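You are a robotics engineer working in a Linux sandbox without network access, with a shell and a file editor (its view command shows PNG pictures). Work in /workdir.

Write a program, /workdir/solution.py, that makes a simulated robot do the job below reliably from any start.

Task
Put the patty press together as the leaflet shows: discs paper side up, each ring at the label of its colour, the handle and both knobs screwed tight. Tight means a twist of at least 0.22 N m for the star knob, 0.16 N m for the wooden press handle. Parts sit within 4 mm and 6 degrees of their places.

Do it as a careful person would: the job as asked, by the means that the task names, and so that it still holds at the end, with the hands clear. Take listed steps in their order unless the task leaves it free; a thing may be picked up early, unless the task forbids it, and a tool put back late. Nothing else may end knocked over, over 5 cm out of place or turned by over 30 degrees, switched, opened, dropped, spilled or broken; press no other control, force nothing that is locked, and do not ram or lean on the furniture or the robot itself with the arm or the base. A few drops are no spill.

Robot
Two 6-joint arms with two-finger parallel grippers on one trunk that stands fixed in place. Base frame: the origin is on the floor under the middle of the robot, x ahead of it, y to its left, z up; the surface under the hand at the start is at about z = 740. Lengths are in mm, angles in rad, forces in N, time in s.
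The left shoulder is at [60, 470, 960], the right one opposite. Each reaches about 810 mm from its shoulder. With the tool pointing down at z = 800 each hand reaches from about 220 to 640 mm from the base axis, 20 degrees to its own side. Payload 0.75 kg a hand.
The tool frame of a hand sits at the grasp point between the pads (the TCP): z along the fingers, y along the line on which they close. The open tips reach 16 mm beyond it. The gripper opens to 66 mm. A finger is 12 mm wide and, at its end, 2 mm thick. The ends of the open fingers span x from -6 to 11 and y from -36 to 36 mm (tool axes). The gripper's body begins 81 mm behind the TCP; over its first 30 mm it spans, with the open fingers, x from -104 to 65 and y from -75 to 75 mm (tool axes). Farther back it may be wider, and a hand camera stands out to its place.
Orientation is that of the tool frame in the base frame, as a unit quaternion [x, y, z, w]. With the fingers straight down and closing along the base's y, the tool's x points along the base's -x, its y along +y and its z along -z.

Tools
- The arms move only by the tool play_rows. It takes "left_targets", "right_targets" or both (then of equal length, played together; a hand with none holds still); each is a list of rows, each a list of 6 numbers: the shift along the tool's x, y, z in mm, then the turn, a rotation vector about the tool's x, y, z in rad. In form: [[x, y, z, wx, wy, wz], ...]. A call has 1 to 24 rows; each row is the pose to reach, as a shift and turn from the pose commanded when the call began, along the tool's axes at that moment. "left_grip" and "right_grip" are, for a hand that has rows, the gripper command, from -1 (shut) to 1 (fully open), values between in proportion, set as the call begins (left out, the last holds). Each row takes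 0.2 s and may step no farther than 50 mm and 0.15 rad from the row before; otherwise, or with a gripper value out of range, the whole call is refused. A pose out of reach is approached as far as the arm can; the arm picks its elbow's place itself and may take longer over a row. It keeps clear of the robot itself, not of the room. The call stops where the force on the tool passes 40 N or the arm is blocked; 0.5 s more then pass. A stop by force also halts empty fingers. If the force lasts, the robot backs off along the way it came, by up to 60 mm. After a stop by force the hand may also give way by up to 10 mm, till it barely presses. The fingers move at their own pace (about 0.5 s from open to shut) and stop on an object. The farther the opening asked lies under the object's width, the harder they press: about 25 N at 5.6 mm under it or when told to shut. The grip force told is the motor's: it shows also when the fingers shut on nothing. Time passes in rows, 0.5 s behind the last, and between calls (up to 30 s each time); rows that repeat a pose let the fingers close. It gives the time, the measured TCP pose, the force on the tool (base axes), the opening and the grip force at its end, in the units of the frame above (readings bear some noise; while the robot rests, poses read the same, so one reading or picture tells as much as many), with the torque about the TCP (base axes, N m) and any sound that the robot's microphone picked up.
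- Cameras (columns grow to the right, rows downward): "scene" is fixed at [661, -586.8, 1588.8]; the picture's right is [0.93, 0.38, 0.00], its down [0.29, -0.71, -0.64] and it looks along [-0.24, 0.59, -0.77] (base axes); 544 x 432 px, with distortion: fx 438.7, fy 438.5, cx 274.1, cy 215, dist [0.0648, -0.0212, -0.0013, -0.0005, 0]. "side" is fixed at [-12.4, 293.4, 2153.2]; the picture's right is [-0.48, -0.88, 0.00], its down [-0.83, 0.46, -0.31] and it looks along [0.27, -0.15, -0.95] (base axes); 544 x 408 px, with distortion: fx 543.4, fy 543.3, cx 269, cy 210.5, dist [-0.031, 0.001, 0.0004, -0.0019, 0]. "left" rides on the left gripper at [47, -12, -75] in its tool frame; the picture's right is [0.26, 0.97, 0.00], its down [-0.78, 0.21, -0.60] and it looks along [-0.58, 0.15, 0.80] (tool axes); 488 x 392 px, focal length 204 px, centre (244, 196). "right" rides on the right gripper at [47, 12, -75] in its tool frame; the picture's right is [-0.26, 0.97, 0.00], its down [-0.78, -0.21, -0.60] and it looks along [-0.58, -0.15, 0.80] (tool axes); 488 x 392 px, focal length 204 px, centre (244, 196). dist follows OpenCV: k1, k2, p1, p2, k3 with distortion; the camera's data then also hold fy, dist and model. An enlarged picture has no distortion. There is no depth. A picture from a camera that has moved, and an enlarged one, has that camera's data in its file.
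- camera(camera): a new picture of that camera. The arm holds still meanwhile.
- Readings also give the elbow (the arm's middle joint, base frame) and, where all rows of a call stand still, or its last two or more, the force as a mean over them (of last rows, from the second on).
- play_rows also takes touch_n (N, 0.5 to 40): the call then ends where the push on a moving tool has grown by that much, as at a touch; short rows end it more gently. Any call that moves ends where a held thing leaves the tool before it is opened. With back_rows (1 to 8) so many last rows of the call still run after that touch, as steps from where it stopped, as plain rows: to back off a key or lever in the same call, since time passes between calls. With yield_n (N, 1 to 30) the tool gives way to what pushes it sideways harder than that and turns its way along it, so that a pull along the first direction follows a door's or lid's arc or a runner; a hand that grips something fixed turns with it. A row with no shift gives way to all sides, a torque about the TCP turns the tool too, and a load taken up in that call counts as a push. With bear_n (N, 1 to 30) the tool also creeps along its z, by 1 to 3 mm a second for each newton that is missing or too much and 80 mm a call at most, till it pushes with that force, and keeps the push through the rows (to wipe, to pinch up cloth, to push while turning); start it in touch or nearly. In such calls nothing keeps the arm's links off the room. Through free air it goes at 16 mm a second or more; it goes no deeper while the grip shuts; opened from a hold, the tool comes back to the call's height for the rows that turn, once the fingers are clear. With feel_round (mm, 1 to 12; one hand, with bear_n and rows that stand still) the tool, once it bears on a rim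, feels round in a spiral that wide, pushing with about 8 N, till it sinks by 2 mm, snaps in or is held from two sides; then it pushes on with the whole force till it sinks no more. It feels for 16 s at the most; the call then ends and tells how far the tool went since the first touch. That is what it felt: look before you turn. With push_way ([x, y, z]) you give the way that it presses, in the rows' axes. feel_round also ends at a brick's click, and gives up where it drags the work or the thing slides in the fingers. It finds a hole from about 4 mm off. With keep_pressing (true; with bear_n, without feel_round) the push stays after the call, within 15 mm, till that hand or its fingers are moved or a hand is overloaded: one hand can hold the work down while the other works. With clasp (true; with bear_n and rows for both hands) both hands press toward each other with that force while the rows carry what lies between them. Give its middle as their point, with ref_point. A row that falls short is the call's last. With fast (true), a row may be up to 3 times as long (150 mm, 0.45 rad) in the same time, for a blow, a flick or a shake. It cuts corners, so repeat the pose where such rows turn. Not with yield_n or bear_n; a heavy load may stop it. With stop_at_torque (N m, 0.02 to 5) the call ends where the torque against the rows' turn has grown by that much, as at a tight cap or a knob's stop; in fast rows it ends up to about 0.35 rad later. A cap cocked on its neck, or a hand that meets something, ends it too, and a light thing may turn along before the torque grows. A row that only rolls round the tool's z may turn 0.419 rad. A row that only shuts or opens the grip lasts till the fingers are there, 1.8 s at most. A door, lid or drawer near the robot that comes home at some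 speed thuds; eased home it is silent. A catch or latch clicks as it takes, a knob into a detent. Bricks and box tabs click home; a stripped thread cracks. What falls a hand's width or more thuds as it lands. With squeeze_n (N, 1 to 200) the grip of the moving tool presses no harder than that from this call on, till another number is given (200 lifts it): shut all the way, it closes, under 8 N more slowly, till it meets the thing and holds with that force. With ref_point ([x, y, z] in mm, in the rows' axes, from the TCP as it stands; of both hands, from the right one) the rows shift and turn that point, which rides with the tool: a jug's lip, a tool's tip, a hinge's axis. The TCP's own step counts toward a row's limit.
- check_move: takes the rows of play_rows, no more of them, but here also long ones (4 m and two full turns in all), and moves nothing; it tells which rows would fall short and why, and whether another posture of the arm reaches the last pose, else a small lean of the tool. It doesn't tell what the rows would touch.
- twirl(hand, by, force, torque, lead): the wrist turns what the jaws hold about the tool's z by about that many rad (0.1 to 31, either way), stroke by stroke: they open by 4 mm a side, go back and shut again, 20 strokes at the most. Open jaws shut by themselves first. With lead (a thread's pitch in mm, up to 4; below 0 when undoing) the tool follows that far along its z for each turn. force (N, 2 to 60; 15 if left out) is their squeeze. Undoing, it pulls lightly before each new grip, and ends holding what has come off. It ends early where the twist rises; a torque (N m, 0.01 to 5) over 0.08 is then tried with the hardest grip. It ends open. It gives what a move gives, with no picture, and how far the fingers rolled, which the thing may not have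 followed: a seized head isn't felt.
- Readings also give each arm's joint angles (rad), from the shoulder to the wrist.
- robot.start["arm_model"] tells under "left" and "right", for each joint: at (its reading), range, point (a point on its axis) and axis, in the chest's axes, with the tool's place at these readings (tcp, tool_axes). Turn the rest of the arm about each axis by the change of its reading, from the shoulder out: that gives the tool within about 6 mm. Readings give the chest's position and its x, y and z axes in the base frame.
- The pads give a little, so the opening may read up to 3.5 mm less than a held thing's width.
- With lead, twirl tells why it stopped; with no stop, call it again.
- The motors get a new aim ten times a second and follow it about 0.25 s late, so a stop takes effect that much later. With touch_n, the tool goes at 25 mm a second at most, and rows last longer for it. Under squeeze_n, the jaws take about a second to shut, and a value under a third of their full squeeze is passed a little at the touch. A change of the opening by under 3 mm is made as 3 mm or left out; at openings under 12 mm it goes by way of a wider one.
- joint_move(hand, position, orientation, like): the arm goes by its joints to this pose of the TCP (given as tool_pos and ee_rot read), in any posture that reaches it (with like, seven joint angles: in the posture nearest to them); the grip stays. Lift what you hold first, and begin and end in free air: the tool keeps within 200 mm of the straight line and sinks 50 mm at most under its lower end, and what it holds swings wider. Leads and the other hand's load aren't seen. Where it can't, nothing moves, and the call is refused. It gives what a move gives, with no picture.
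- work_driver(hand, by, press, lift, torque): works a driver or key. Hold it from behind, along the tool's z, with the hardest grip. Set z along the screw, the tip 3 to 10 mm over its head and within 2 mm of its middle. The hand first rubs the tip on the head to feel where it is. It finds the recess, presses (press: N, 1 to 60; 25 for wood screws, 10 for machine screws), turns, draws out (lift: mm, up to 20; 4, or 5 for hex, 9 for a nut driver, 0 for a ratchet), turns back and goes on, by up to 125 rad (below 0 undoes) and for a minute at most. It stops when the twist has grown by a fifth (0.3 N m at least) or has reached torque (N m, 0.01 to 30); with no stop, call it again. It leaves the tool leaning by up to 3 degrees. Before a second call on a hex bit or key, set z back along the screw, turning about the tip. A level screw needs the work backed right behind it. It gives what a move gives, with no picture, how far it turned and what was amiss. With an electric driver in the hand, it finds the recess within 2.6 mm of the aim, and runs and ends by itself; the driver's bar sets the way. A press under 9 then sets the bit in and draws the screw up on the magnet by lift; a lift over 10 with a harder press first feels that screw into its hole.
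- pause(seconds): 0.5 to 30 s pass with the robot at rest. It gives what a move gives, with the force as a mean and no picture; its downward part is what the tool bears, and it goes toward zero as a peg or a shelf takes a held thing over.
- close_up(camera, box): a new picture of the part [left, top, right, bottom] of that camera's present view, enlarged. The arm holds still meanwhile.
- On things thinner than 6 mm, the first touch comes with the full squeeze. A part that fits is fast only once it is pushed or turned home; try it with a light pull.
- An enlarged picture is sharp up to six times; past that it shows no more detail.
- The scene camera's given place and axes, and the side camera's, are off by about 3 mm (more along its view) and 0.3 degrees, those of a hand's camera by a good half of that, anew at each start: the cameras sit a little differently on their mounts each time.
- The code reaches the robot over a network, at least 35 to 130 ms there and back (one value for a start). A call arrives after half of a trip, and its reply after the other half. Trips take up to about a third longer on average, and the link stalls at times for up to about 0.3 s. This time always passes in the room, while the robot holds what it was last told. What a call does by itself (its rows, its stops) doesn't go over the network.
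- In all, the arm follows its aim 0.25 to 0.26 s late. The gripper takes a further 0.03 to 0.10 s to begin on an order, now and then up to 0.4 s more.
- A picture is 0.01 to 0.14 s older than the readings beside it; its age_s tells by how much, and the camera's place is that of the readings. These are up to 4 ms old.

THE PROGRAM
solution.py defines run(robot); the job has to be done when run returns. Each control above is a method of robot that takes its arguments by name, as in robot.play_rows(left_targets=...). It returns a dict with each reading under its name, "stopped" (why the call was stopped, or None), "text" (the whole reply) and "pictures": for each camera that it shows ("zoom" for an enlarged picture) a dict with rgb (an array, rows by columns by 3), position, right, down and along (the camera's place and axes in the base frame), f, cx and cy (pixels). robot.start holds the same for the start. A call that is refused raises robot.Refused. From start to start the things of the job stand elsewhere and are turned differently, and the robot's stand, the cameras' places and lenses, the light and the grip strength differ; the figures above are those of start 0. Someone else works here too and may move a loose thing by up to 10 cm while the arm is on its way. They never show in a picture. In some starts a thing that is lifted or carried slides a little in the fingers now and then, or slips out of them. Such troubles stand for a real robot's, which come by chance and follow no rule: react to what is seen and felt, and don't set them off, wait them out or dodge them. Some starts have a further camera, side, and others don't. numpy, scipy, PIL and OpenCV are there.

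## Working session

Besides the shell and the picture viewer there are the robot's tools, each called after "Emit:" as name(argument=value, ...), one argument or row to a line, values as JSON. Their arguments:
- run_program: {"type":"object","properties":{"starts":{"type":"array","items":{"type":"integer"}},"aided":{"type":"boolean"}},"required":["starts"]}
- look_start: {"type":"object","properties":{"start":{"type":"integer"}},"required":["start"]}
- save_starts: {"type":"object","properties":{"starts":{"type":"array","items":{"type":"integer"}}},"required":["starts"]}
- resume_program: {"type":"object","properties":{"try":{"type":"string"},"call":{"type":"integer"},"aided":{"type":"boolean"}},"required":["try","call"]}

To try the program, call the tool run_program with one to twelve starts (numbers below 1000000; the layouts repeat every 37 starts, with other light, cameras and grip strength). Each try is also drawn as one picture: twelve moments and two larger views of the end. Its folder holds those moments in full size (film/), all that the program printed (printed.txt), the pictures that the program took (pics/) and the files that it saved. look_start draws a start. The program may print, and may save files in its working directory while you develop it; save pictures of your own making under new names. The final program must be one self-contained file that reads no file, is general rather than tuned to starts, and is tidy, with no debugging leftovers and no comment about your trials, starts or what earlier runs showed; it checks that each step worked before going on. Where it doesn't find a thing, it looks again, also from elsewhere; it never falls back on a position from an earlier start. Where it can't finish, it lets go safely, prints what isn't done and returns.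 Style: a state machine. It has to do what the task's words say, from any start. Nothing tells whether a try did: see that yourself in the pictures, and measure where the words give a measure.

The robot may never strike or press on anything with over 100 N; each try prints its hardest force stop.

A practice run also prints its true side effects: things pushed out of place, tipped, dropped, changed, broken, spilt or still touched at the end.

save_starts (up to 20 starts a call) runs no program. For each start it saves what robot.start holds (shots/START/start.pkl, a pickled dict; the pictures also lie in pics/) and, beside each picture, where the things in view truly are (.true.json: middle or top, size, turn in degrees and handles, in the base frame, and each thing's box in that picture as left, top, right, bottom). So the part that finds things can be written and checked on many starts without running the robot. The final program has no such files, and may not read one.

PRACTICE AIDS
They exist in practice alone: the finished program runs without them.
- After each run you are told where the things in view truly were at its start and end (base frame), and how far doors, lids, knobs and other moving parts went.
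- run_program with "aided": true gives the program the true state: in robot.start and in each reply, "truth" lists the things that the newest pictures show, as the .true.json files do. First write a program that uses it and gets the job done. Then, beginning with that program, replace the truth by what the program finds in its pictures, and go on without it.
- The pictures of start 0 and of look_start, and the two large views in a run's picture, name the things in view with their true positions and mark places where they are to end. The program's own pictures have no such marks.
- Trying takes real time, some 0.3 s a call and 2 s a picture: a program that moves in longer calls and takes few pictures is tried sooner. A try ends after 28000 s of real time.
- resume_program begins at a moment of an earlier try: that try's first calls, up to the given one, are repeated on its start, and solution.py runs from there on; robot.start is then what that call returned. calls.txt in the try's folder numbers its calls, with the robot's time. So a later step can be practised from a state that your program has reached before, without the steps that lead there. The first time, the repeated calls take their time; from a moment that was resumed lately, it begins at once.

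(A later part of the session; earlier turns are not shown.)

Emit:
run_program(
  starts=[296,297,298,299,300,301,304,305,307,308,309,325],
)

```text
start 296: the program ran to its end; ended at 2193 s after 1888 calls; force stops 0; side effects: none; picture: runs/044_start296/film.png
truly, at the start (base frame, mm): patty press base middle [478.0, -7.0, 797.0], turned -85.0 degrees; lifter disc middle [325.0, 203.0, 744.0], turned -91.0 degrees; red mould ring middle [529.0, 443.0, 753.0], turned 151.0 degrees; press follower middle [515.0, 260.0, 758.0], turned 180.0 degrees; lifter disc middle [315.0, 286.0, 744.0], turned 29.0 degrees; yellow mould ring middle [403.0, 228.0, 753.0], turned 83.0 degrees; press follower middle [648.0, 298.0, 758.0], turned -125.0 degrees; lifter disc middle [338.0, 406.0, 744.0], turned 63.0 degrees; green mould ring middle [529.0, 334.0, 753.0], turned -94.0 degrees; press follower middle [628.0, 393.0, 758.0], turned 13.0 degrees; press bar middle [329.0, 2.0, 752.0], turned -89.0 degrees; stop sleeve middle [382.0, -221.0, 763.0], turned -53.0 degrees; press spring middle [507.0, -224.0, 755.0], turned 157.0 degrees; stop sleeve middle [383.0, -112.0, 763.0], turned 24.0 degrees; press spring middle [274.0, -159.0, 755.0], turned 51.0 degrees; star knob middle [317.0, -226.0, 752.0], turned -45.0 degrees
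truly, at the end (base frame, mm): patty press base middle [477.0, -7.0, 797.0], turned -85.0 degrees; lifter disc middle [491.0, -83.0, 758.0], turned 149.0 degrees; red mould ring middle [477.0, 70.0, 767.0], turned -135.0 degrees; press follower middle [476.0, 70.0, 781.0], turned -46.0 degrees; lifter disc middle [485.0, -6.0, 758.0], turned -61.0 degrees; yellow mould ring middle [484.0, -5.0, 767.0], turned 31.0 degrees; press follower middle [492.0, -83.0, 781.0], turned -108.0 degrees; lifter disc middle [478.0, 71.0, 758.0], turned -72.0 degrees; green mould ring middle [491.0, -83.0, 767.0], turned -51.0 degrees; press follower middle [485.0, -5.0, 781.0], turned -77.0 degrees; press bar middle [484.0, -7.0, 812.0], turned -85.0 degrees; stop sleeve middle [498.0, -142.0, 777.0], turned -22.0 degrees; press spring middle [497.0, -142.0, 827.0], turned 140.0 degrees; stop sleeve middle [474.0, 131.0, 777.0], turned 5.0 degrees; press spring middle [474.0, 130.0, 827.0], turned 68.0 degrees; star knob middle [473.0, 130.0, 854.0], turned 32.0 degrees
The press is put together.

start 297: the program ran to its end; ended at 2143 s after 1808 calls; force stops 0; side effects: none; picture: runs/044_start297/film.png
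truly, at the start (base frame, mm): patty press base middle [433.0, -48.0, 797.0], turned -89.0 degrees; lifter disc middle [304.0, 190.0, 744.0], turned -111.0 degrees; red mould ring middle [603.0, 312.0, 753.0], turned -167.0 degrees; press follower middle [635.0, 198.0, 758.0], turned 54.0 degrees; lifter disc middle [295.0, 278.0, 744.0], turned -64.0 degrees; yellow mould ring middle [428.0, 179.0, 753.0], turned -92.0 degrees; press follower middle [471.0, 264.0, 758.0], turned -177.0 degrees; lifter disc middle [314.0, 358.0, 744.0], turned -96.0 degrees; green mould ring middle [390.0, 297.0, 753.0], turned -85.0 degrees; press follower middle [504.0, 186.0, 758.0], turned 179.0 degrees; press bar middle [290.0, -50.0, 752.0], turned -90.0 degrees; stop sleeve middle [399.0, -288.0, 763.0], turned -157.0 degrees; press spring middle [661.0, -404.0, 755.0], turned -9.0 degrees; stop sleeve middle [457.0, -285.0, 763.0], turned -16.0 degrees; press spring middle [344.0, -95.0, 755.0], turned -146.0 degrees; star knob middle [321.0, -296.0, 752.0], turned -75.0 degrees
truly, at the end (base frame, mm): patty press base middle [432.0, -48.0, 797.0], turned -88.0 degrees; lifter disc middle [438.0, 30.0, 758.0], turned 143.0 degrees; red mould ring middle [438.0, 31.0, 767.0], turned -91.0 degrees; press follower middle [442.0, -128.0, 781.0], turned 87.0 degrees; lifter disc middle [440.0, -48.0, 758.0], turned 27.0 degrees; yellow mould ring middle [440.0, -48.0, 767.0], turned -80.0 degrees; press follower middle [437.0, 30.0, 781.0], turned 17.0 degrees; lifter disc middle [442.0, -126.0, 758.0], turned -22.0 degrees; green mould ring middle [442.0, -127.0, 767.0], turned -115.0 degrees; press follower middle [440.0, -49.0, 781.0], turned -77.0 degrees; press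 bar middle [440.0, -48.0, 812.0], turned -88.0 degrees; stop sleeve middle [436.0, 89.0, 777.0], turned -68.0 degrees; press spring middle [444.0, -184.0, 827.0], turned 169.0 degrees; stop sleeve middle [445.0, -184.0, 777.0], turned -10.0 degrees; press spring middle [436.0, 90.0, 827.0], turned 169.0 degrees; star knob middle [437.0, 89.0, 854.0], turned -48.0 degrees
The press is put together.

start 298: the program ran to its end; ended at 2887 s after 2467 calls; force stops 0; side effects: none; picture: runs/044_start298/film.png
truly, at the start (base frame, mm): patty press base middle [509.0, -43.0, 797.0], turned -94.0 degrees; lifter disc middle [269.0, 218.0, 744.0], turned -54.0 degrees; red mould ring middle [446.0, 358.0, 753.0], turned -102.0 degrees; press follower middle [581.0, 201.0, 758.0], turned 179.0 degrees; lifter disc middle [369.0, 211.0, 744.0], turned -86.0 degrees; yellow mould ring middle [445.0, 175.0, 753.0], turned -90.0 degrees; press follower middle [681.0, 214.0, 758.0], turned -85.0 degrees; lifter disc middle [346.0, 339.0, 744.0], turned -106.0 degrees; green mould ring middle [462.0, 254.0, 753.0], turned -83.0 degrees; press follower middle [541.0, 319.0, 758.0], turned -80.0 degrees; press bar middle [331.0, 2.0, 752.0], turned -90.0 degrees; stop sleeve middle [341.0, -203.0, 763.0], turned -101.0 degrees; press spring middle [447.0, -451.0, 755.0], turned -82.0 degrees; stop sleeve middle [419.0, -276.0, 763.0], turned -175.0 degrees; press spring middle [469.0, -254.0, 755.0], turned -177.0 degrees; star knob middle [409.0, -206.0, 752.0], turned -99.0 degrees
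truly, at the end (base frame, mm): patty press base middle [509.0, -44.0, 797.0], turned -94.0 degrees; lifter disc middle [523.0, 34.0, 758.0], turned -174.0 degrees; red mould ring middle [523.0, 33.0, 767.0], turned 79.0 degrees; press follower middle [516.0, -42.0, 781.0], turned -137.0 degrees; lifter disc middle [516.0, -44.0, 758.0], turned -163.0 degrees; yellow mould ring middle [516.0, -43.0, 767.0], turned 165.0 degrees; press follower middle [511.0, -122.0, 781.0], turned -131.0 degrees; lifter disc middle [511.0, -122.0, 758.0], turned 148.0 degrees; green mould ring middle [511.0, -122.0, 767.0], turned 97.0 degrees; press follower middle [523.0, 34.0, 781.0], turned 116.0 degrees; press bar middle [516.0, -44.0, 812.0], turned -94.0 degrees; stop sleeve middle [527.0, 93.0, 777.0], turned -85.0 degrees; press spring middle [526.0, 92.0, 827.0], turned 13.0 degrees; stop sleeve middle [507.0, -180.0, 777.0], turned -145.0 degrees; press spring middle [507.0, -180.0, 827.0], turned -147.0 degrees; star knob middle [507.0, -181.0, 854.0], turned -73.0 degrees
grasp (follower at the red label): the follower isn't seen where it should be
The press is put together.

start 299: the program ran to its end; ended at 2934 s after 2626 calls; force stops 0; side effects: none; picture: runs/044_start299/film.png
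truly, at the start (base frame, mm): patty press base middle [550.0, 35.0, 797.0], turned -98.0 degrees; lifter disc middle [450.0, 282.0, 744.0], turned -86.0 degrees; red mould ring middle [620.0, 463.0, 753.0], turned 90.0 degrees; press follower middle [785.0, 324.0, 758.0], turned -176.0 degrees; lifter disc middle [427.0, 373.0, 744.0], turned -95.0 degrees; yellow mould ring middle [569.0, 267.0, 753.0], turned -68.0 degrees; press follower middle [633.0, 378.0, 758.0], turned 45.0 degrees; lifter disc middle [427.0, 458.0, 744.0], turned 66.0 degrees; green mould ring middle [541.0, 364.0, 753.0], turned -115.0 degrees; press follower middle [720.0, 415.0, 758.0], turned -35.0 degrees; press bar middle [440.0, 50.0, 752.0], turned -90.0 degrees; stop sleeve middle [560.0, -276.0, 763.0], turned 68.0 degrees; press spring middle [387.0, -112.0, 755.0], turned -100.0 degrees; stop sleeve middle [614.0, -249.0, 763.0], turned -176.0 degrees; press spring middle [669.0, -255.0, 755.0], turned -149.0 degrees; star knob middle [436.0, -156.0, 752.0], turned -99.0 degrees
truly, at the end (base frame, mm): patty press base middle [549.0, 35.0, 797.0], turned -99.0 degrees; lifter disc middle [544.0, -43.0, 758.0], turned -145.0 degrees; red mould ring middle [569.0, 111.0, 767.0], turned 29.0 degrees; press follower middle [543.0, -43.0, 781.0], turned 154.0 degrees; lifter disc middle [556.0, 34.0, 758.0], turned -6.0 degrees; yellow mould ring middle [556.0, 35.0, 767.0], turned -69.0 degrees; press follower middle [570.0, 111.0, 781.0], turned 134.0 degrees; lifter disc middle [568.0, 111.0, 758.0], turned -129.0 degrees; green mould ring middle [543.0, -44.0, 767.0], turned -87.0 degrees; press follower middle [557.0, 35.0, 781.0], turned -22.0 degrees; press bar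 middle [557.0, 34.0, 812.0], turned -99.0 degrees; stop sleeve middle [578.0, 169.0, 777.0], turned 113.0 degrees; press spring middle [578.0, 168.0, 827.0], turned -67.0 degrees; stop sleeve middle [535.0, -102.0, 777.0], turned -162.0 degrees; press spring middle [536.0, -101.0, 827.0], turned -149.0 degrees; star knob middle [577.0, 169.0, 854.0], turned -99.0 degrees
grasp (disc at the yellow label): the disc isn't seen where it should be
grasp (follower at the yellow label): the follower isn't made out in the fingers
grasp (handle): the hand is held up
The press is put together.

start 300: the program ran to its end; ended at 2910 s after 2432 calls; force stops 0; side effects: none; picture: runs/044_start300/film.png
truly, at the start (base frame, mm): patty press base middle [514.0, -9.0, 797.0], turned -85.0 degrees; lifter disc middle [345.0, 210.0, 744.0], turned -81.0 degrees; red mould ring middle [557.0, 322.0, 753.0], turned -71.0 degrees; press follower middle [648.0, 311.0, 758.0], turned 35.0 degrees; lifter disc middle [322.0, 299.0, 744.0], turned 23.0 degrees; yellow mould ring middle [534.0, 230.0, 753.0], turned -79.0 degrees; press follower middle [438.0, 208.0, 758.0], turned 93.0 degrees; lifter disc middle [301.0, 406.0, 744.0], turned 166.0 degrees; green mould ring middle [433.0, 351.0, 753.0], turned -74.0 degrees; press follower middle [589.0, 415.0, 758.0], turned -105.0 degrees; press bar middle [395.0, 2.0, 752.0], turned -100.0 degrees; stop sleeve middle [539.0, -240.0, 763.0], turned 95.0 degrees; press spring middle [586.0, -270.0, 755.0], turned 31.0 degrees; stop sleeve middle [363.0, -280.0, 763.0], turned 8.0 degrees; press spring middle [633.0, -251.0, 755.0], turned -153.0 degrees; star knob middle [306.0, -222.0, 752.0],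 turned -34.0 degrees
truly, at the end (base frame, mm): patty press base middle [513.0, -8.0, 797.0], turned -85.0 degrees; lifter disc middle [521.0, -7.0, 758.0], turned -21.0 degrees; red mould ring middle [515.0, 71.0, 767.0], turned 49.0 degrees; press follower middle [527.0, -86.0, 781.0], turned 125.0 degrees; lifter disc middle [527.0, -85.0, 758.0], turned -95.0 degrees; yellow mould ring middle [521.0, -8.0, 767.0], turned -34.0 degrees; press follower middle [515.0, 71.0, 781.0], turned -101.0 degrees; lifter disc middle [515.0, 71.0, 758.0], turned -15.0 degrees; green mould ring middle [527.0, -86.0, 767.0], turned 137.0 degrees; press follower middle [522.0, -8.0, 781.0], turned 165.0 degrees; press bar middle [521.0, -8.0, 812.0], turned -85.0 degrees; stop sleeve middle [533.0, -144.0, 777.0], turned 126.0 degrees; press spring middle [511.0, 129.0, 827.0], turned 106.0 degrees; stop sleeve middle [510.0, 129.0, 777.0], turned 42.0 degrees; press spring middle [532.0, -144.0, 827.0], turned -157.0 degrees; star knob middle [532.0, -144.0, 854.0], turned 39.0 degrees
The press is put together.

start 301: the program ran to its end; ended at 2604 s after 2258 calls; force stops 0; side effects: none; picture: runs/044_start301/film.png
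truly, at the start (base frame, mm): patty press base middle [524.0, 10.0, 797.0], turned -89.0 degrees; lifter disc middle [373.0, 235.0, 744.0], turned 114.0 degrees; red mould ring middle [485.0, 463.0, 753.0], turned 47.0 degrees; press follower middle [335.0, 140.0, 758.0], turned -179.0 degrees; lifter disc middle [404.0, 314.0, 744.0], turned 7.0 degrees; yellow mould ring middle [497.0, 222.0, 753.0], turned -99.0 degrees; press follower middle [584.0, 260.0, 758.0], turned -108.0 degrees; lifter disc middle [337.0, 405.0, 744.0], turned -17.0 degrees; green mould ring middle [547.0, 355.0, 753.0], turned -75.0 degrees; press follower middle [636.0, 402.0, 758.0], turned 11.0 degrees; press bar middle [401.0, 8.0, 752.0], turned -91.0 degrees; stop sleeve middle [592.0, -206.0, 763.0], turned -91.0 degrees; press spring middle [494.0, -215.0, 755.0], turned 156.0 degrees; stop sleeve middle [544.0, -205.0, 763.0], turned 107.0 degrees; press spring middle [460.0, -271.0, 755.0], turned 16.0 degrees; star knob middle [351.0, -288.0, 752.0], turned -148.0 degrees
truly, at the end (base frame, mm): patty press base middle [522.0, 12.0, 797.0], turned -88.0 degrees; lifter disc middle [531.0, 11.0, 758.0], turned -46.0 degrees; red mould ring middle [529.0, 90.0, 767.0], turned -112.0 degrees; press follower middle [529.0, 89.0, 781.0], turned 77.0 degrees; lifter disc middle [533.0, -66.0, 758.0], turned -128.0 degrees; yellow mould ring middle [531.0, 11.0, 767.0], turned -83.0 degrees; press follower middle [532.0, 10.0, 781.0], turned -93.0 degrees; lifter disc middle [528.0, 90.0, 758.0], turned -167.0 degrees; green mould ring middle [532.0, -66.0, 767.0], turned 179.0 degrees; press follower middle [532.0, -67.0, 781.0], turned -108.0 degrees; press bar middle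 [530.0, 13.0, 812.0], turned -88.0 degrees; stop sleeve middle [535.0, -125.0, 777.0], turned -91.0 degrees; press spring middle [536.0, -125.0, 827.0], turned 128.0 degrees; stop sleeve middle [526.0, 148.0, 777.0], turned 107.0 degrees; press spring middle [527.0, 148.0, 827.0], turned 79.0 degrees; star knob middle [526.0, 149.0, 854.0], turned -91.0 degrees
The press is put together.

start 304: the program ran to its end; ended at 2375 s after 2025 calls; force stops 0; side effects: none; picture: runs/044_start304/film.png
truly, at the start (base frame, mm): patty press base middle [456.0, -97.0, 797.0], turned 80.0 degrees; lifter disc middle [403.0, 131.0, 744.0], turned -64.0 degrees; red mould ring middle [396.0, 308.0, 753.0], turned 138.0 degrees; press follower middle [689.0, 338.0, 758.0], turned 97.0 degrees; lifter disc middle [361.0, 213.0, 744.0], turned -90.0 degrees; yellow mould ring middle [488.0, 127.0, 753.0], turned -78.0 degrees; press follower middle [529.0, 237.0, 758.0], turned -96.0 degrees; lifter disc middle [289.0, 302.0, 744.0], turned 105.0 degrees; green mould ring middle [445.0, 215.0, 753.0], turned -90.0 degrees; press follower middle [639.0, 253.0, 758.0], turned -152.0 degrees; press bar middle [311.0, -74.0, 752.0], turned -95.0 degrees; stop sleeve middle [636.0, -357.0, 763.0], turned 137.0 degrees; press spring middle [399.0, -507.0, 755.0], turned 56.0 degrees; stop sleeve middle [476.0, -405.0, 763.0], turned 35.0 degrees; press spring middle [294.0, -288.0, 755.0], turned -116.0 degrees; star knob middle [364.0, -363.0, 752.0], turned 180.0 degrees
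truly, at the end (base frame, mm): patty press base middle [455.0, -96.0, 797.0], turned 80.0 degrees; lifter disc middle [433.0, -171.0, 758.0], turned -169.0 degrees; red mould ring middle [433.0, -172.0, 767.0], turned 93.0 degrees; press follower middle [460.0, -15.0, 781.0], turned 68.0 degrees; yellow mould ring middle [447.0, -95.0, 767.0], turned 13.0 degrees; press follower middle [433.0, -172.0, 781.0], turned 129.0 degrees; lifter disc middle [460.0, -17.0, 758.0], turned 1.0 degrees; green mould ring middle [460.0, -16.0, 767.0], turned -13.0 degrees; press follower middle [446.0, -94.0, 781.0], turned -151.0 degrees; press bar middle [447.0, -95.0, 812.0], turned -100.0 degrees; stop sleeve middle [470.0, 40.0, 777.0], turned -161.0 degrees; press spring middle [425.0, -229.0, 827.0], turned 87.0 degrees; stop sleeve middle [424.0, -229.0, 777.0], turned 95.0 degrees; press spring middle [470.0, 41.0, 827.0], turned 18.0 degrees; star knob middle [424.0, -229.0, 854.0], turned -134.0 degrees; star knob middle [470.0, 41.0, 854.0], turned 55.0 degrees
The press is put together.

start 305: the program ran to its end; ended at 3108 s after 2576 calls; force stops 0; side effects: none; picture: runs/044_start305/film.png
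truly, at the start (base frame, mm): patty press base middle [516.0, -134.0, 797.0], turned -91.0 degrees; lifter disc middle [413.0, 67.0, 744.0], turned 7.0 degrees; red mould ring middle [624.0, 238.0, 753.0], turned -88.0 degrees; press follower middle [338.0, 312.0, 758.0], turned 7.0 degrees; lifter disc middle [367.0, 153.0, 744.0], turned 115.0 degrees; yellow mould ring middle [502.0, 96.0, 753.0], turned 71.0 degrees; press follower middle [616.0, 123.0, 758.0], turned 79.0 degrees; lifter disc middle [469.0, 303.0, 744.0], turned -109.0 degrees; green mould ring middle [507.0, 180.0, 753.0], turned -91.0 degrees; press follower middle [723.0, 264.0, 758.0], turned -21.0 degrees; press bar middle [379.0, -145.0, 752.0], turned 79.0 degrees; stop sleeve middle [493.0, -476.0, 763.0], turned 156.0 degrees; press spring middle [585.0, -411.0, 755.0], turned -47.0 degrees; stop sleeve middle [538.0, -383.0, 763.0], turned -93.0 degrees; press spring middle [676.0, -517.0, 755.0], turned 124.0 degrees; star knob middle [365.0, -344.0, 752.0], turned -127.0 degrees
truly, at the end (base frame, mm): patty press base middle [516.0, -134.0, 797.0], turned -91.0 degrees; lifter disc middle [525.0, -56.0, 758.0], turned -8.0 degrees; red mould ring middle [526.0, -56.0, 767.0], turned -103.0 degrees; press follower middle [526.0, -56.0, 781.0], turned -68.0 degrees; lifter disc middle [523.0, -134.0, 758.0], turned 53.0 degrees; yellow mould ring middle [523.0, -134.0, 767.0], turned 115.0 degrees; press follower middle [523.0, -133.0, 781.0], turned 21.0 degrees; lifter disc middle [521.0, -212.0, 758.0], turned 116.0 degrees; green mould ring middle [521.0, -212.0, 767.0], turned -166.0 degrees; press follower middle [522.0, -212.0, 781.0], turned 129.0 degrees; press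 bar middle [523.0, -134.0, 812.0], turned 89.0 degrees; stop sleeve middle [521.0, -270.0, 777.0], turned -144.0 degrees; press spring middle [520.0, -271.0, 827.0], turned -3.0 degrees; stop sleeve middle [526.0, 4.0, 777.0], turned -137.0 degrees; press spring middle [527.0, 4.0, 827.0], turned 140.0 degrees; star knob middle [527.0, 3.0, 854.0], turned -15.0 degrees
The press is put together.

start 307: the program ran to its end; ended at 2558 s after 2162 calls; force stops 0; side effects: none; picture: runs/044_start307/film.png
truly, at the start (base frame, mm): patty press base middle [475.0, -57.0, 797.0], turned -88.0 degrees; lifter disc middle [345.0, 162.0, 744.0], turned -90.0 degrees; red mould ring middle [437.0, 354.0, 753.0], turned 16.0 degrees; press follower middle [531.0, 221.0, 758.0], turned 9.0 degrees; lifter disc middle [371.0, 233.0, 744.0], turned 178.0 degrees; yellow mould ring middle [438.0, 155.0, 753.0], turned -92.0 degrees; press follower middle [670.0, 212.0, 758.0], turned -24.0 degrees; lifter disc middle [265.0, 254.0, 744.0], turned 159.0 degrees; green mould ring middle [448.0, 253.0, 753.0], turned -81.0 degrees; press follower middle [522.0, 349.0, 758.0], turned 171.0 degrees; press bar middle [342.0, -76.0, 752.0], turned -103.0 degrees; stop sleeve middle [645.0, -426.0, 763.0], turned -151.0 degrees; press spring middle [555.0, -155.0, 755.0], turned -2.0 degrees; stop sleeve middle [598.0, -330.0, 763.0], turned 120.0 degrees; press spring middle [412.0, -468.0, 755.0], turned 137.0 degrees; star knob middle [423.0, -309.0, 752.0], turned 18.0 degrees
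truly, at the end (base frame, mm): patty press base middle [473.0, -56.0, 797.0], turned -88.0 degrees; lifter disc middle [478.0, 23.0, 758.0], turned -75.0 degrees; red mould ring middle [477.0, 23.0, 767.0], turned -149.0 degrees; press follower middle [482.0, -55.0, 781.0], turned 83.0 degrees; lifter disc middle [481.0, -56.0, 758.0], turned 74.0 degrees; yellow mould ring middle [481.0, -55.0, 767.0], turned -47.0 degrees; press follower middle [485.0, -133.0, 781.0], turned 143.0 degrees; lifter disc middle [484.0, -134.0, 758.0], turned 114.0 degrees; green mould ring middle [485.0, -134.0, 767.0], turned -171.0 degrees; press follower middle [476.0, 24.0, 781.0], turned -53.0 degrees; press bar middle [481.0, -56.0, 812.0], turned -88.0 degrees; stop sleeve middle [476.0, 81.0, 777.0], turned -150.0 degrees; press spring middle [488.0, -192.0, 827.0], turned 39.0 degrees; stop sleeve middle [488.0, -192.0, 777.0], turned 107.0 degrees; press spring middle [476.0, 82.0, 827.0], turned 20.0 degrees; star knob middle [487.0, -193.0, 854.0], turned 28.0 degrees
The press is put together.

start 308: the program ran to its end; ended at 2521 s after 2151 calls; force stops 0; side effects: none; picture: runs/044_start308/film.png
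truly, at the start (base frame, mm): patty press base middle [506.0, -23.0, 797.0], turned -92.0 degrees; lifter disc middle [384.0, 206.0, 744.0], turned -61.0 degrees; red mould ring middle [496.0, 392.0, 753.0], turned -89.0 degrees; press follower middle [584.0, 224.0, 758.0], turned -161.0 degrees; lifter disc middle [418.0, 349.0, 744.0], turned 4.0 degrees; yellow mould ring middle [492.0, 215.0, 753.0], turned -79.0 degrees; press follower middle [755.0, 335.0, 758.0], turned -154.0 degrees; lifter disc middle [355.0, 433.0, 744.0], turned -83.0 degrees; green mould ring middle [574.0, 347.0, 753.0], turned -92.0 degrees; press follower middle [654.0, 324.0, 758.0], turned 179.0 degrees; press bar middle [409.0, -2.0, 752.0], turned -88.0 degrees; stop sleeve middle [446.0, -224.0, 763.0], turned -172.0 degrees; press spring middle [348.0, 10.0, 755.0], turned 101.0 degrees; stop sleeve middle [603.0, -36.0, 763.0], turned 75.0 degrees; press spring middle [432.0, -288.0, 755.0], turned 90.0 degrees; star knob middle [342.0, -125.0, 752.0], turned 95.0 degrees
truly, at the end (base frame, mm): patty press base middle [502.0, -18.0, 797.0], turned -90.0 degrees; lifter disc middle [510.0, 60.0, 758.0], turned -165.0 degrees; red mould ring middle [510.0, 61.0, 767.0], turned 112.0 degrees; press follower middle [511.0, 60.0, 781.0], turned -63.0 degrees; lifter disc middle [510.0, -96.0, 758.0], turned -115.0 degrees; yellow mould ring middle [509.0, -18.0, 767.0], turned 163.0 degrees; press follower middle [512.0, -96.0, 781.0], turned -165.0 degrees; lifter disc middle [510.0, -18.0, 758.0], turned 9.0 degrees; green mould ring middle [511.0, -95.0, 767.0], turned 119.0 degrees; press follower middle [510.0, -19.0, 781.0], turned -180.0 degrees; press bar middle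 [509.0, -18.0, 812.0], turned -90.0 degrees; stop sleeve middle [510.0, 119.0, 777.0], turned -139.0 degrees; press spring middle [510.0, 119.0, 827.0], turned 130.0 degrees; stop sleeve middle [511.0, -155.0, 777.0], turned 174.0 degrees; press spring middle [510.0, -154.0, 827.0], turned 153.0 degrees; star knob middle [510.0, 119.0, 854.0], turned 152.0 degrees
The press is put together.

start 309: the program ran to its end; ended at 2051 s after 1740 calls; force stops 0; side effects: none; picture: runs/044_start309/film.png
truly, at the start (base frame, mm): patty press base middle [430.0, -49.0, 797.0], turned 90.0 degrees; lifter disc middle [363.0, 177.0, 744.0], turned 83.0 degrees; red mould ring middle [532.0, 360.0, 753.0], turned 76.0 degrees; press follower middle [523.0, 264.0, 758.0], turned -97.0 degrees; lifter disc middle [300.0, 266.0, 744.0], turned -89.0 degrees; yellow mould ring middle [462.0, 165.0, 753.0], turned -106.0 degrees; press follower middle [599.0, 232.0, 758.0], turned -160.0 degrees; lifter disc middle [370.0, 259.0, 744.0], turned 172.0 degrees; green mould ring middle [445.0, 265.0, 753.0], turned -90.0 degrees; press follower middle [663.0, 336.0, 758.0], turned 77.0 degrees; press bar middle [304.0, -40.0, 752.0], turned -93.0 degrees; stop sleeve middle [366.0, -268.0, 763.0], turned 156.0 degrees; press spring middle [480.0, -431.0, 755.0], turned 3.0 degrees; stop sleeve middle [435.0, -265.0, 763.0], turned 162.0 degrees; press spring middle [540.0, -357.0, 755.0], turned 166.0 degrees; star knob middle [306.0, -269.0, 752.0], turned -91.0 degrees
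truly, at the end (base frame, mm): patty press base middle [430.0, -49.0, 797.0], turned 90.0 degrees; lifter disc middle [422.0, -127.0, 758.0], turned -7.0 degrees; red mould ring middle [421.0, -127.0, 767.0], turned 107.0 degrees; press follower middle [421.0, -126.0, 781.0], turned -20.0 degrees; lifter disc middle [422.0, 29.0, 758.0], turned 166.0 degrees; yellow mould ring middle [422.0, -48.0, 767.0], turned -76.0 degrees; press follower middle [423.0, 29.0, 781.0], turned -67.0 degrees; lifter disc middle [422.0, -48.0, 758.0], turned 82.0 degrees; green mould ring middle [422.0, 29.0, 767.0], turned 1.0 degrees; press follower middle [422.0, -49.0, 781.0], turned 32.0 degrees; press bar middle [422.0, -48.0, 812.0], turned -90.0 degrees; stop sleeve middle [422.0, -186.0, 777.0], turned -160.0 degrees; press spring middle [422.0, -185.0, 827.0], turned 78.0 degrees; stop sleeve middle [423.0, 89.0, 777.0], turned 103.0 degrees; press spring middle [422.0, 88.0, 827.0], turned -83.0 degrees; star knob middle [423.0, 88.0, 854.0], turned -179.0 degrees
The press is put together.

start 325: the program ran to its end; ended at 1823 s after 1726 calls; force stops 0; side effects: none; picture: runs/044_start325/film.png
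truly, at the start (base frame, mm): patty press base middle [503.0, -79.0, 797.0], turned -80.0 degrees; lifter disc middle [386.0, 184.0, 744.0], turned -19.0 degrees; red mould ring middle [605.0, 282.0, 753.0], turned 92.0 degrees; press follower middle [679.0, 265.0, 758.0], turned 86.0 degrees; lifter disc middle [373.0, 270.0, 744.0], turned 109.0 degrees; yellow mould ring middle [529.0, 154.0, 753.0], turned -61.0 degrees; press follower middle [434.0, 353.0, 758.0], turned -112.0 degrees; lifter disc middle [345.0, 355.0, 744.0], turned -148.0 degrees; green mould ring middle [477.0, 249.0, 753.0], turned -81.0 degrees; press follower middle [759.0, 249.0, 758.0], turned 162.0 degrees; press bar middle [367.0, -37.0, 752.0], turned -97.0 degrees; stop sleeve middle [450.0, -442.0, 763.0], turned -49.0 degrees; press spring middle [642.0, -316.0, 755.0], turned 143.0 degrees; stop sleeve middle [458.0, -288.0, 763.0], turned -59.0 degrees; press spring middle [654.0, -406.0, 755.0], turned -38.0 degrees; star knob middle [395.0, -313.0, 752.0], turned -79.0 degrees
truly, at the end (base frame, mm): patty press base middle [503.0, -79.0, 797.0], turned -80.0 degrees; lifter disc middle [497.0, -1.0, 758.0], turned -20.0 degrees; red mould ring middle [497.0, -1.0, 767.0], turned 151.0 degrees; press follower middle [511.0, -78.0, 781.0], turned 72.0 degrees; lifter disc middle [510.0, -78.0, 758.0], turned -11.0 degrees; yellow mould ring middle [511.0, -78.0, 767.0], turned -2.0 degrees; press follower middle [498.0, -2.0, 781.0], turned 82.0 degrees; lifter disc middle [525.0, -155.0, 758.0], turned 62.0 degrees; green mould ring middle [524.0, -155.0, 767.0], turned 158.0 degrees; press follower middle [525.0, -154.0, 781.0], turned -78.0 degrees; press bar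 middle [510.0, -78.0, 812.0], turned -80.0 degrees; stop sleeve middle [534.0, -213.0, 777.0], turned 11.0 degrees; press spring middle [488.0, 58.0, 827.0], turned 148.0 degrees; stop sleeve middle [488.0, 58.0, 777.0], turned -104.0 degrees; press spring middle [535.0, -212.0, 827.0], turned -23.0 degrees; star knob middle [395.0, -313.0, 752.0], turned -79.0 degrees
screw (knob on the red side's post): there is no clear way for the right hand
inspect (knob on the red side's post): there is no clear way for the right hand
inspect (knob on the red side's post): there is no clear way for the right hand
inspect (knob on the red side's post): there is no clear way for the right hand
inspect (knob on the red side's post): there is no clear way for the right hand
inspect (knob on the red side's post): there is no clear way for the right hand
inspect (knob on the red side's post): there is no clear way for the right hand
inspect (knob on the red side's post): there is no clear way for the right hand
inspect (knob on the red side's post): there is no clear way for the right hand
Not done: knob on the red side's post, knob on the green side's post
finish (knob on the red side's post): there is no clear way for the right hand
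```

```bash
cd /workdir && ls && ls runs 2>/dev/null | tail -5; grep -c 'RESUME\|SPY' solution.py; wc -l src/*
```

```text
__pycache__
brief
dev.py
exp
mk
mkexp
pics
py
runs
shots
solution.py
src
start0
sub.py
tmp
tools_montage.py
044_start305
044_start307
044_start308
044_start309
044_start325
0
   113 src/a_geom.py
   113 src/b_shapes.py
   181 src/c_fit.py
   203 src/d_parts.py
    56 src/e_kin.py
   315 src/f_hand.py
   136 src/g_find.py
   361 src/h_world.py
   360 src/i_plan.py
   525 src/j_job.py
  2363 total
```

```bash
cd /workdir && cat src/i_plan.py
```

```text
# ---------------------------------------------------------------------------
# Planning: which hand takes a part, how it leans, and where the part is set down between
# ---------------------------------------------------------------------------

LEANS = (0, 8, 16, 23, 30, 36, 42, 48, 53, 58, 70, 82, 95, 110, 122, -15, -30, -40, -55, -70, -82, -95, -110, -122)
SPIN = 15 * DEG
RELAY_COST = 3.0


def pad_of(kind):
    """The point of the tool that comes to lie on a part's axis."""
    depth = {DISC: 3.5, BAR: 4.0}.get(kind, 8.0)
    return np.array([3.4 - 0.2 * depth, 0, 15.7 - depth])


def grasp(kind, lean, roll=0):
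    """The tool's pose on a part, in the part's axes; lean and roll are in degrees."""
    R, pad = pointing(0, lean * DEG) @ rot(roll * DEG * UP), pad_of(kind)
    tips = (np.array([(-1.6, 0, 15.7), (8.3, 0, 15.7)]) - pad) @ R[2]
    return pose(max(kind.grip, kind.floor + 1.5 - tips.min()) * UP - R @ pad, R)


def opening(kind):
    return min(OPEN, kind.width + 18)


@functools.cache
def fingers(kind):
    return finger_skin(opening(kind))


@dataclass
class Way:
    """A pose of a hand on a part."""
    hand: Hand
    kind: Kind                  # the part as the jaws meet it
    lean: float
    tool: np.ndarray
    cost: float
    grip: np.ndarray            # the tool's pose in the part's axes

    def follow(self, T):
        """Moves the tool's pose along with a part that is found at T."""
        spin = heading((inv(T) @ self.tool @ inv(self.grip))[:, 0])
        period = {BAR: math.pi, KNOB: math.pi / 3}.get(self.kind)
        self.tool = T @ upright((0, 0, 0), round(spin / period) * period if period else spin) @ self.grip


def cost_of(hand, kind, tool, room, lift, margin=4):
    """How awkward a pose of the tool is, and that pose raised by lift; infinite if it won't do."""
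    if tool[2, 2] > -0.49:
        return math.inf
    postures = [hand.angles_for(T) for T in (tool, shifted(tool, lift * UP))]
    slack = min(map(hand.link.slack, postures))
    if slack < 0:
        return math.inf
    body, tips = room.clearance(apply(tool, GRIPPER_BODY)), room.clearance(apply(tool, fingers(kind)), 0)
    if body < margin or tips < 2:
        return math.inf
    lean, (_, _, _, twist, _, roll) = math.acos(-tool[2, 2]), np.abs(postures[0])
    return (10 * max(0, 0.3 - slack) + 60 * max(0, 0.12 - slack) + 8 / body + 5 / tips - 0.6
            + 1.6 * lean ** 2 + 0.3 * twist + 0.1 * roll ** 2)


def spins_for(kind, T, free):
    """Turns about a part's axis from which it may be held; free, where the part's own turn is still open."""
    if T[2, 2] < 0.7:
        down = heading(-T[2, :3])
        return np.array([down, down + math.pi])
    if kind is BAR:
        return np.r_[3:10, 15:22] * SPIN
    if kind is KNOB and not free:
        return np.arange(6) * 60 * DEG
    return np.arange(24) * SPIN - heading(T[:, 0])


def costs_round(hand, kind, T, lean, spins, room, lift):
    tools = [T @ upright((0, 0, 0), spin) @ grasp(kind, lean) for spin in spins]
    return tools, np.array([cost_of(hand, kind, tool, room, lift) for tool in tools])


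def ways(hands, kind, T, room, free=False, lift=45.0, turning=False, only=None):
    """The best way to hold a part at T for each hold; if turning, with room to turn it clockwise.

    A hold is what stays while the part is carried: the hand, its lean and, for the bar, its turn about the stud.
    """
    found, spins = {}, spins_for(kind, T, free)
    for hand in hands:
        if norm(T[:3, 3] - hand.link.shoulder) > 810:
            continue
        for lean in LEANS:
            if (only is not None and not any(hold[:2] == (hand, lean) for hold in only)) or (
                    T[2, 2] > 0.95 and abs(lean) > 60):
                continue
            tools, costs = costs_round(hand, kind, T, lean, spins, room, lift)
            if turning:
                costs = np.max([np.roll(costs, k) for k in range(4)], axis=0)
            for k in np.argsort(costs)[:np.isfinite(costs).sum()]:
                hold = hand, lean, round(spins[k] / SPIN) % 12 if kind is BAR else 0
                cost = costs[k] + 1.5 * hand.failures[lean]
                found.setdefault(hold, Way(hand, kind, lean, tools[k], cost, inv(T) @ tools[k]))
    return found


def cramped_ways(hands, thing, room):
    """Ways to hold a part where the usual ones are blocked: at finer angles, higher up, rolled or by its ends."""
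    kind, T, found = thing.kind, thing.T, []
    twists = (0, -12, 12, -24, 24) if not thing.stands else (0,) if kind in (KNOB, BAR) else (0, 5, 10)
    grips = [(kind, lean, upright((0, 0, 0), spin + twist * DEG) @ grasp(kind, lean))
             for lean in range(-124, 125, 4) for spin in spins_for(kind, T, False) for twist in twists]
    if kind is HANDLE and not thing.stands:
        grips += [(HANDLE_ENDS, spin, upright((0, 0, 0), spin * DEG) @ grasp(HANDLE_ENDS, 90, roll))
                  for spin in range(0, 360, 4) for roll in (90, -90)]
    rises = (0, 6) if thing.stands and kind not in (DISC, BAR) else (0,)
    for (kind, lean, grip), rise in itertools.product(grips, rises):
        rise = max(rise, TABLE + 1.5 - apply(T @ grip, fingers(kind))[:, 2].min())
        tool = shifted(T @ grip, rise * UP)
        for hand in hands if rise <= 6 else ():
            cost = cost_of(hand, kind, tool, room, 45.0, 2) + 0.3 * rise + 1.5 * hand.failures[lean]
            if np.isfinite(cost):
                found.append(Way(hand, kind, lean, tool, cost, inv(T) @ tool))
    return found


@dataclass
class Move:
    """A pick and a put; spot is the part's pose on the table, or None if it goes into the press."""
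    pick: Way = None
    put: Way = None
    spot: np.ndarray = None
    cost: float = math.inf


def cheapest_of(*plans):
    return min(plans, key=lambda plan: plan.cost, default=Move())


def joined(picks, puts, spot=None):
    return cheapest_of(*(Move(way, puts[key], spot, way.cost + puts[key].cost) for key, way in picks.items() if key in puts))


def free_spots(world, room, kind, reachers):
    """Points of the table with room for a part, the roomy ones that are handy for two hands first."""
    low, high = world.ground.outline.min(0), world.ground.outline.max(0)
    rim = np.array([level(angle) for angle in np.arange(0, 2 * math.pi, 0.15)])
    spots = []
    for x in np.arange(low[0], high[0], 10.0):
        for y in np.arange(low[1], high[1], 10.0):
            spot = np.array([x, y, TABLE])
            reach = [norm(spot - hand.link.shoulder) for hand in reachers]
            if max(reach) < 760 and world.ground.depth(spot) > kind.radius / 2 + 18 and room.clearance(spot[None], 0) >= 22:
                margin = room.clearance(spot + max(kind.radius, 22) * rim, 0)
                if margin >= 4:
                    spots.append((sum(max(0, r - 560) ** 2 for r in reach) + 1e5 / margin
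                                  + 20 * norm(spot - world.calibration.base[:3, 3]), x, y))
    kept = []
    for _, x, y in sorted(spots):
        if all(math.hypot(x - other[0], y - other[1]) > 35 for other in kept + world.barred):
            kept.append(np.array([x, y, 0]))
    return kept


def plan_move(world, hands, thing, slot):
    """The next move that brings a part to its slot: straight there, or by way of the table."""
    kind, room, place = thing.kind, world.room(thing), world.place_of(slot)
    picks = ways(hands, kind, thing.T, room)
    puts = ways(hands, kind, place, room, True, slot.entry - slot.seat + 30, slot.twist > 0)
    best = joined(picks, puts)
    if not puts or kind is BAR:
        return best
    cheapest = [cheapest_of(*found.values()) for found in (picks, puts)]
    if cheapest[0].cost > 2 * RELAY_COST:
        best = cheapest_of(best, plan_shift(world, hands, thing, cramped_ways(hands, thing, room)))
    if not picks:
        return best
    least = sum(way.cost for way in cheapest) + RELAY_COST
    spots = free_spots(world, room, kind, [way.hand for way in cheapest]) if best.cost > least else []
    own = [thing.middle * (1, 1, 0)] if spots and not thing.stands and thing.home is None else []
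    standing_up = Move()
    for count, spot in enumerate(spots[:30] + own):
        if count >= 6 and np.isfinite(best.cost):
            break
        T = pose(spot + TABLE * UP)
        there = ways(hands, kind, T, room, True, only={*picks, *puts})
        move = joined(picks, there, T)
        best = cheapest_of(best, replace(move, cost=move.cost + joined(there, puts).cost + RELAY_COST))
        if not thing.stands:
            standing_up = cheapest_of(standing_up, replace(move, cost=move.cost + 2 * RELAY_COST))
    return best if np.isfinite(best.cost) else cheapest_of(standing_up, plan_shift(world, hands, thing, picks.values()))


def plan_shift(world, hands, thing, picks):
    """A move that takes a part as it rests to a spot where it is easier to get at, or to stand up."""
    kind, room, best = thing.kind, world.room(thing), Move()
    picks = sorted(picks, key=lambda way: way.cost)[:12]
    spots = free_spots(world, room, kind, [picks[0].hand]) if picks and thing.home is None else []
    later = world.later_room(kind)
    for count, spot in enumerate(spots[:30]):
        if count >= 4 and np.isfinite(best.cost):
            break
        standing = ways(hands, kind, pose(spot + TABLE * UP), later, True)
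        for yaw in np.arange(0, 360, 30) * DEG:
            carry = upright(spot, yaw) @ pose(thing.middle * (-1, -1, 0))
            there = standing if thing.stands else ways(hands, kind, carry @ thing.T, later, only=standing)
            for pick in picks:
                put = replace(pick, tool=carry @ pick.tool, cost=cost_of(pick.hand, pick.kind, carry @ pick.tool, room, 45.0))
                cost = pick.cost + put.cost + joined(there, standing).cost + (1 if thing.stands else 2) * RELAY_COST
                best = cheapest_of(best, Move(pick, put, carry @ thing.T, cost))
    return best


def plan_best(world, hands, things, slot):
    """The cheapest next move for a slot, and the one of some parts that it takes."""
    plans = []
    for thing in things:
        for thing.T in thing.ways_round():
            plans.append((plan_move(world, hands, thing, slot), thing, thing.T))
    move, thing, T = min(plans, key=lambda plan: plan[0].cost)
    thing.T = T
    return move, thing


def plan_away(world, hands, thing, most=math.inf):
    """A move that takes a part to a better spot, by a pick that costs less than most."""
    room = world.room(thing)
    picks = ways(hands, thing.kind, thing.T, room).values() or cramped_ways(hands, thing, room)
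    return plan_shift(world, hands, thing, [way for way in picks if way.cost < most])


def plan_clearing(world, hands, thing):
    """A move that takes a part away in time, if the growing press would make it much harder to get at."""
    if thing.kind is BAR or norm(thing.middle - world.calibration.base[:3, 3]) > 260:
        return Move()
    later = min((way.cost for way in ways(hands, thing.kind, thing.T, world.later_room(thing.kind)).values()),
                default=math.inf)
    return Move() if later < 2 * RELAY_COST else plan_away(world, hands, thing, later - RELAY_COST)


def plan_unblocking(world, hands, things):
    """A move that takes a neighbour away from parts that can't be got at, and that neighbour."""
    gaps = {other: min(norm(other.middle - thing.middle) for thing in things)
            for other in world.things if other not in things and other.kind is not BAR}
    for other in sorted(gaps, key=gaps.get):
        move = plan_away(world, hands, other) if gaps[other] < 80 else Move()
        if np.isfinite(move.cost):
            return move, other
    return Move(), None


def plan_return(world, thing, pick):
    """The move that takes a held part back to where it last rested on the table."""
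    if thing.home is None:
        return Move(pick, pick, thing.table_pose)
    if thing.kind is BAR:
        return Move(pick, replace(pick, tool=thing.home @ inv(thing.T) @ pick.tool), thing.home)
    for way in ways([pick.hand], thing.kind, thing.home, world.room(), True, only={(pick.hand, pick.lean)}).values():
        return Move(pick, way, thing.home)
    raise Trouble(f"there is no place to put the {thing.kind.name} down")


@dataclass
class Strokes:
    """How a hand screws a part down: from the turn `first` about the part, by span at a time."""
    hand: Hand
    lean: float = 0.0
    first: float = 0.0
    span: float = 0.0
    spare: float = 0.0      # so much earlier a stroke may begin
    cost: float = math.inf

    def next_on(self, kind, T):
        """The start and the span of a stroke on a part at T; a knob has to be met between its lobes."""
        late = (self.first + self.spare - heading(T[:, 0])) % (60 * DEG) - self.spare if kind is KNOB else 0.0
        return self.first - late, self.span - late


def plan_strokes(hand, kind, T, room):
    spins, best = np.arange(0, 2 * math.pi - 0.01, SPIN), Strokes(hand)
    for lean in [lean for lean in LEANS if 0 <= lean <= 50]:
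        tools, costs = costs_round(hand, kind, upright(T[:3, 3]), lean, spins, room, 5.0)
        rolls = [hand.angles_for(tool)[5] for tool in tools]
        for first in range(len(spins)):
            worst = costs[first]
            for count in range(1, 17):
                worst = max(worst, costs[first - count])
                if not np.isfinite(worst) or abs(rolls[first - count] - rolls[first - count + 1]) > 1:
                    break
                cost = worst + 20 / count + 1.5 * hand.failures[lean]
                if count >= (5 if kind is KNOB else 4) and cost < best.cost:
                    spare = 8 * DEG * np.isfinite(costs[(first + 1) % len(spins)])
                    best = Strokes(hand, lean, spins[first], count * SPIN, spare, cost)
    return best


def viewpoints(hand, point, room, distance=190.0):
    """Poses from which the hand's camera has a clear view of a point, the handiest first."""
    found = []
    for lean in (0, 15, 30, 45):
        for turn in (0, -0.6, 0.6, -1.2, 1.2):
            R = pointing(heading(point - hand.link.shoulder) + turn, lean * DEG)
            tool = pose(point - R @ (hand.mount[:3, 3] + distance * np.array([-0.25, 0, 0.97])), R)
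            gripper = apply(tool, np.vstack([GRIPPER_BODY, finger_skin(OPEN)]))
            if hand.link.slack(hand.angles_for(tool)) > 0.14 and room.clearance(gripper) >= 14:
                found.append((lean + 25 * abs(turn), tool))
    return [tool for _, tool in sorted(found, key=lambda f: f[0])]


def base_views(world, hand, tool, kind, held):
    """Poses near that of a tool that holds a part, from which its camera sees the base; the best first."""
    room, found = world.room(), []
    points = np.vstack([GRIPPER_BODY, finger_skin(hand.width), apply(held, kind.skin)])
    for ahead, aside in itertools.product((0, -55, -110, 55), (0, -55, 55)):
        shift = rot(heading(-tool[:, 0]) * UP) @ (ahead, aside, 0)
        T = shifted(tool, shift + 0.1 * norm(shift) * UP)
        if not shift.any() or (hand.link.slack(hand.angles_for(T)) > 0.03 and room.clearance(apply(T, points)) >= 8):
            found.append((0.3 * norm(shift) - min(70, world.base_in_view(hand, T, [(kind.shape, T @ held, 2.0)])), T))
    return [T for _, T in sorted(found, key=lambda f: f[0])]


def hover_over(tool, room, points, height=65.0):
    """A pose straight over a tool's pose, and one beside that from which the camera looks down on it."""
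    back = max(0.0, -tool[2, 0] - 0.25) * 1.4 * height * level(heading(tool[:, 2]))
    for up in np.arange(height, height + 130, 10):
        over, beside = shifted(tool, up * UP), shifted(tool, up * UP - back)
        if room.clearance(apply(beside, points)) >= 8:
            return over, beside
    return (shifted(tool, height * UP),) * 2


def route(hand, target, room, points):
    """Postures that take the hand to target with points (tool axes) well over all that stands between.

    Where the direct way is tight, the hand draws in toward its shoulder: halfway, or else at either end.
    """
    start, best, widest = hand.T, None, 2
    for draw_in, share in ((0, 0), (120, 0.5), (120, 0), (120, 1)):
        for height in np.arange(min(start[2, 3], target[2, 3]), 1100, 20):
            stops = [shifted(T, max(0, height - T[2, 3]) * UP) for T in (start, target)]
            if draw_in:
                middle = hand.pose_at(np.dot((1 - share, share), [hand.angles_for(T) for T in stops]))
                stops.insert(1, shifted(middle, draw_in * level(heading(hand.link.shoulder - middle[:3, 3]))))
            if min(hand.link.slack(hand.angles_for(T)) for T in stops) < -0.02:
                continue
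            margin = 22
            for q in (q for pair in zip(stops, stops[1:]) for q in hand.arc(*pair, 14.0)):
                cloud = apply(hand.pose_at(q), points)
                margin = min(margin, room.clearance(cloud) if cloud[:, 2].min() > TABLE + 50 else 0)
                if margin <= widest:
                    break
            if margin > widest:
                best, widest = stops, margin
            if widest >= 14:
                break
        if widest >= 14 or (draw_in and best is not None):
            break
    if best is None:
        raise Trouble("there is no clear way for the " + hand.side + " hand")
    return (hand.line(start, best[0]) + [q for pair in zip(best, best[1:]) for q in hand.arc(*pair)]
            + hand.line(best[-1], target))
```

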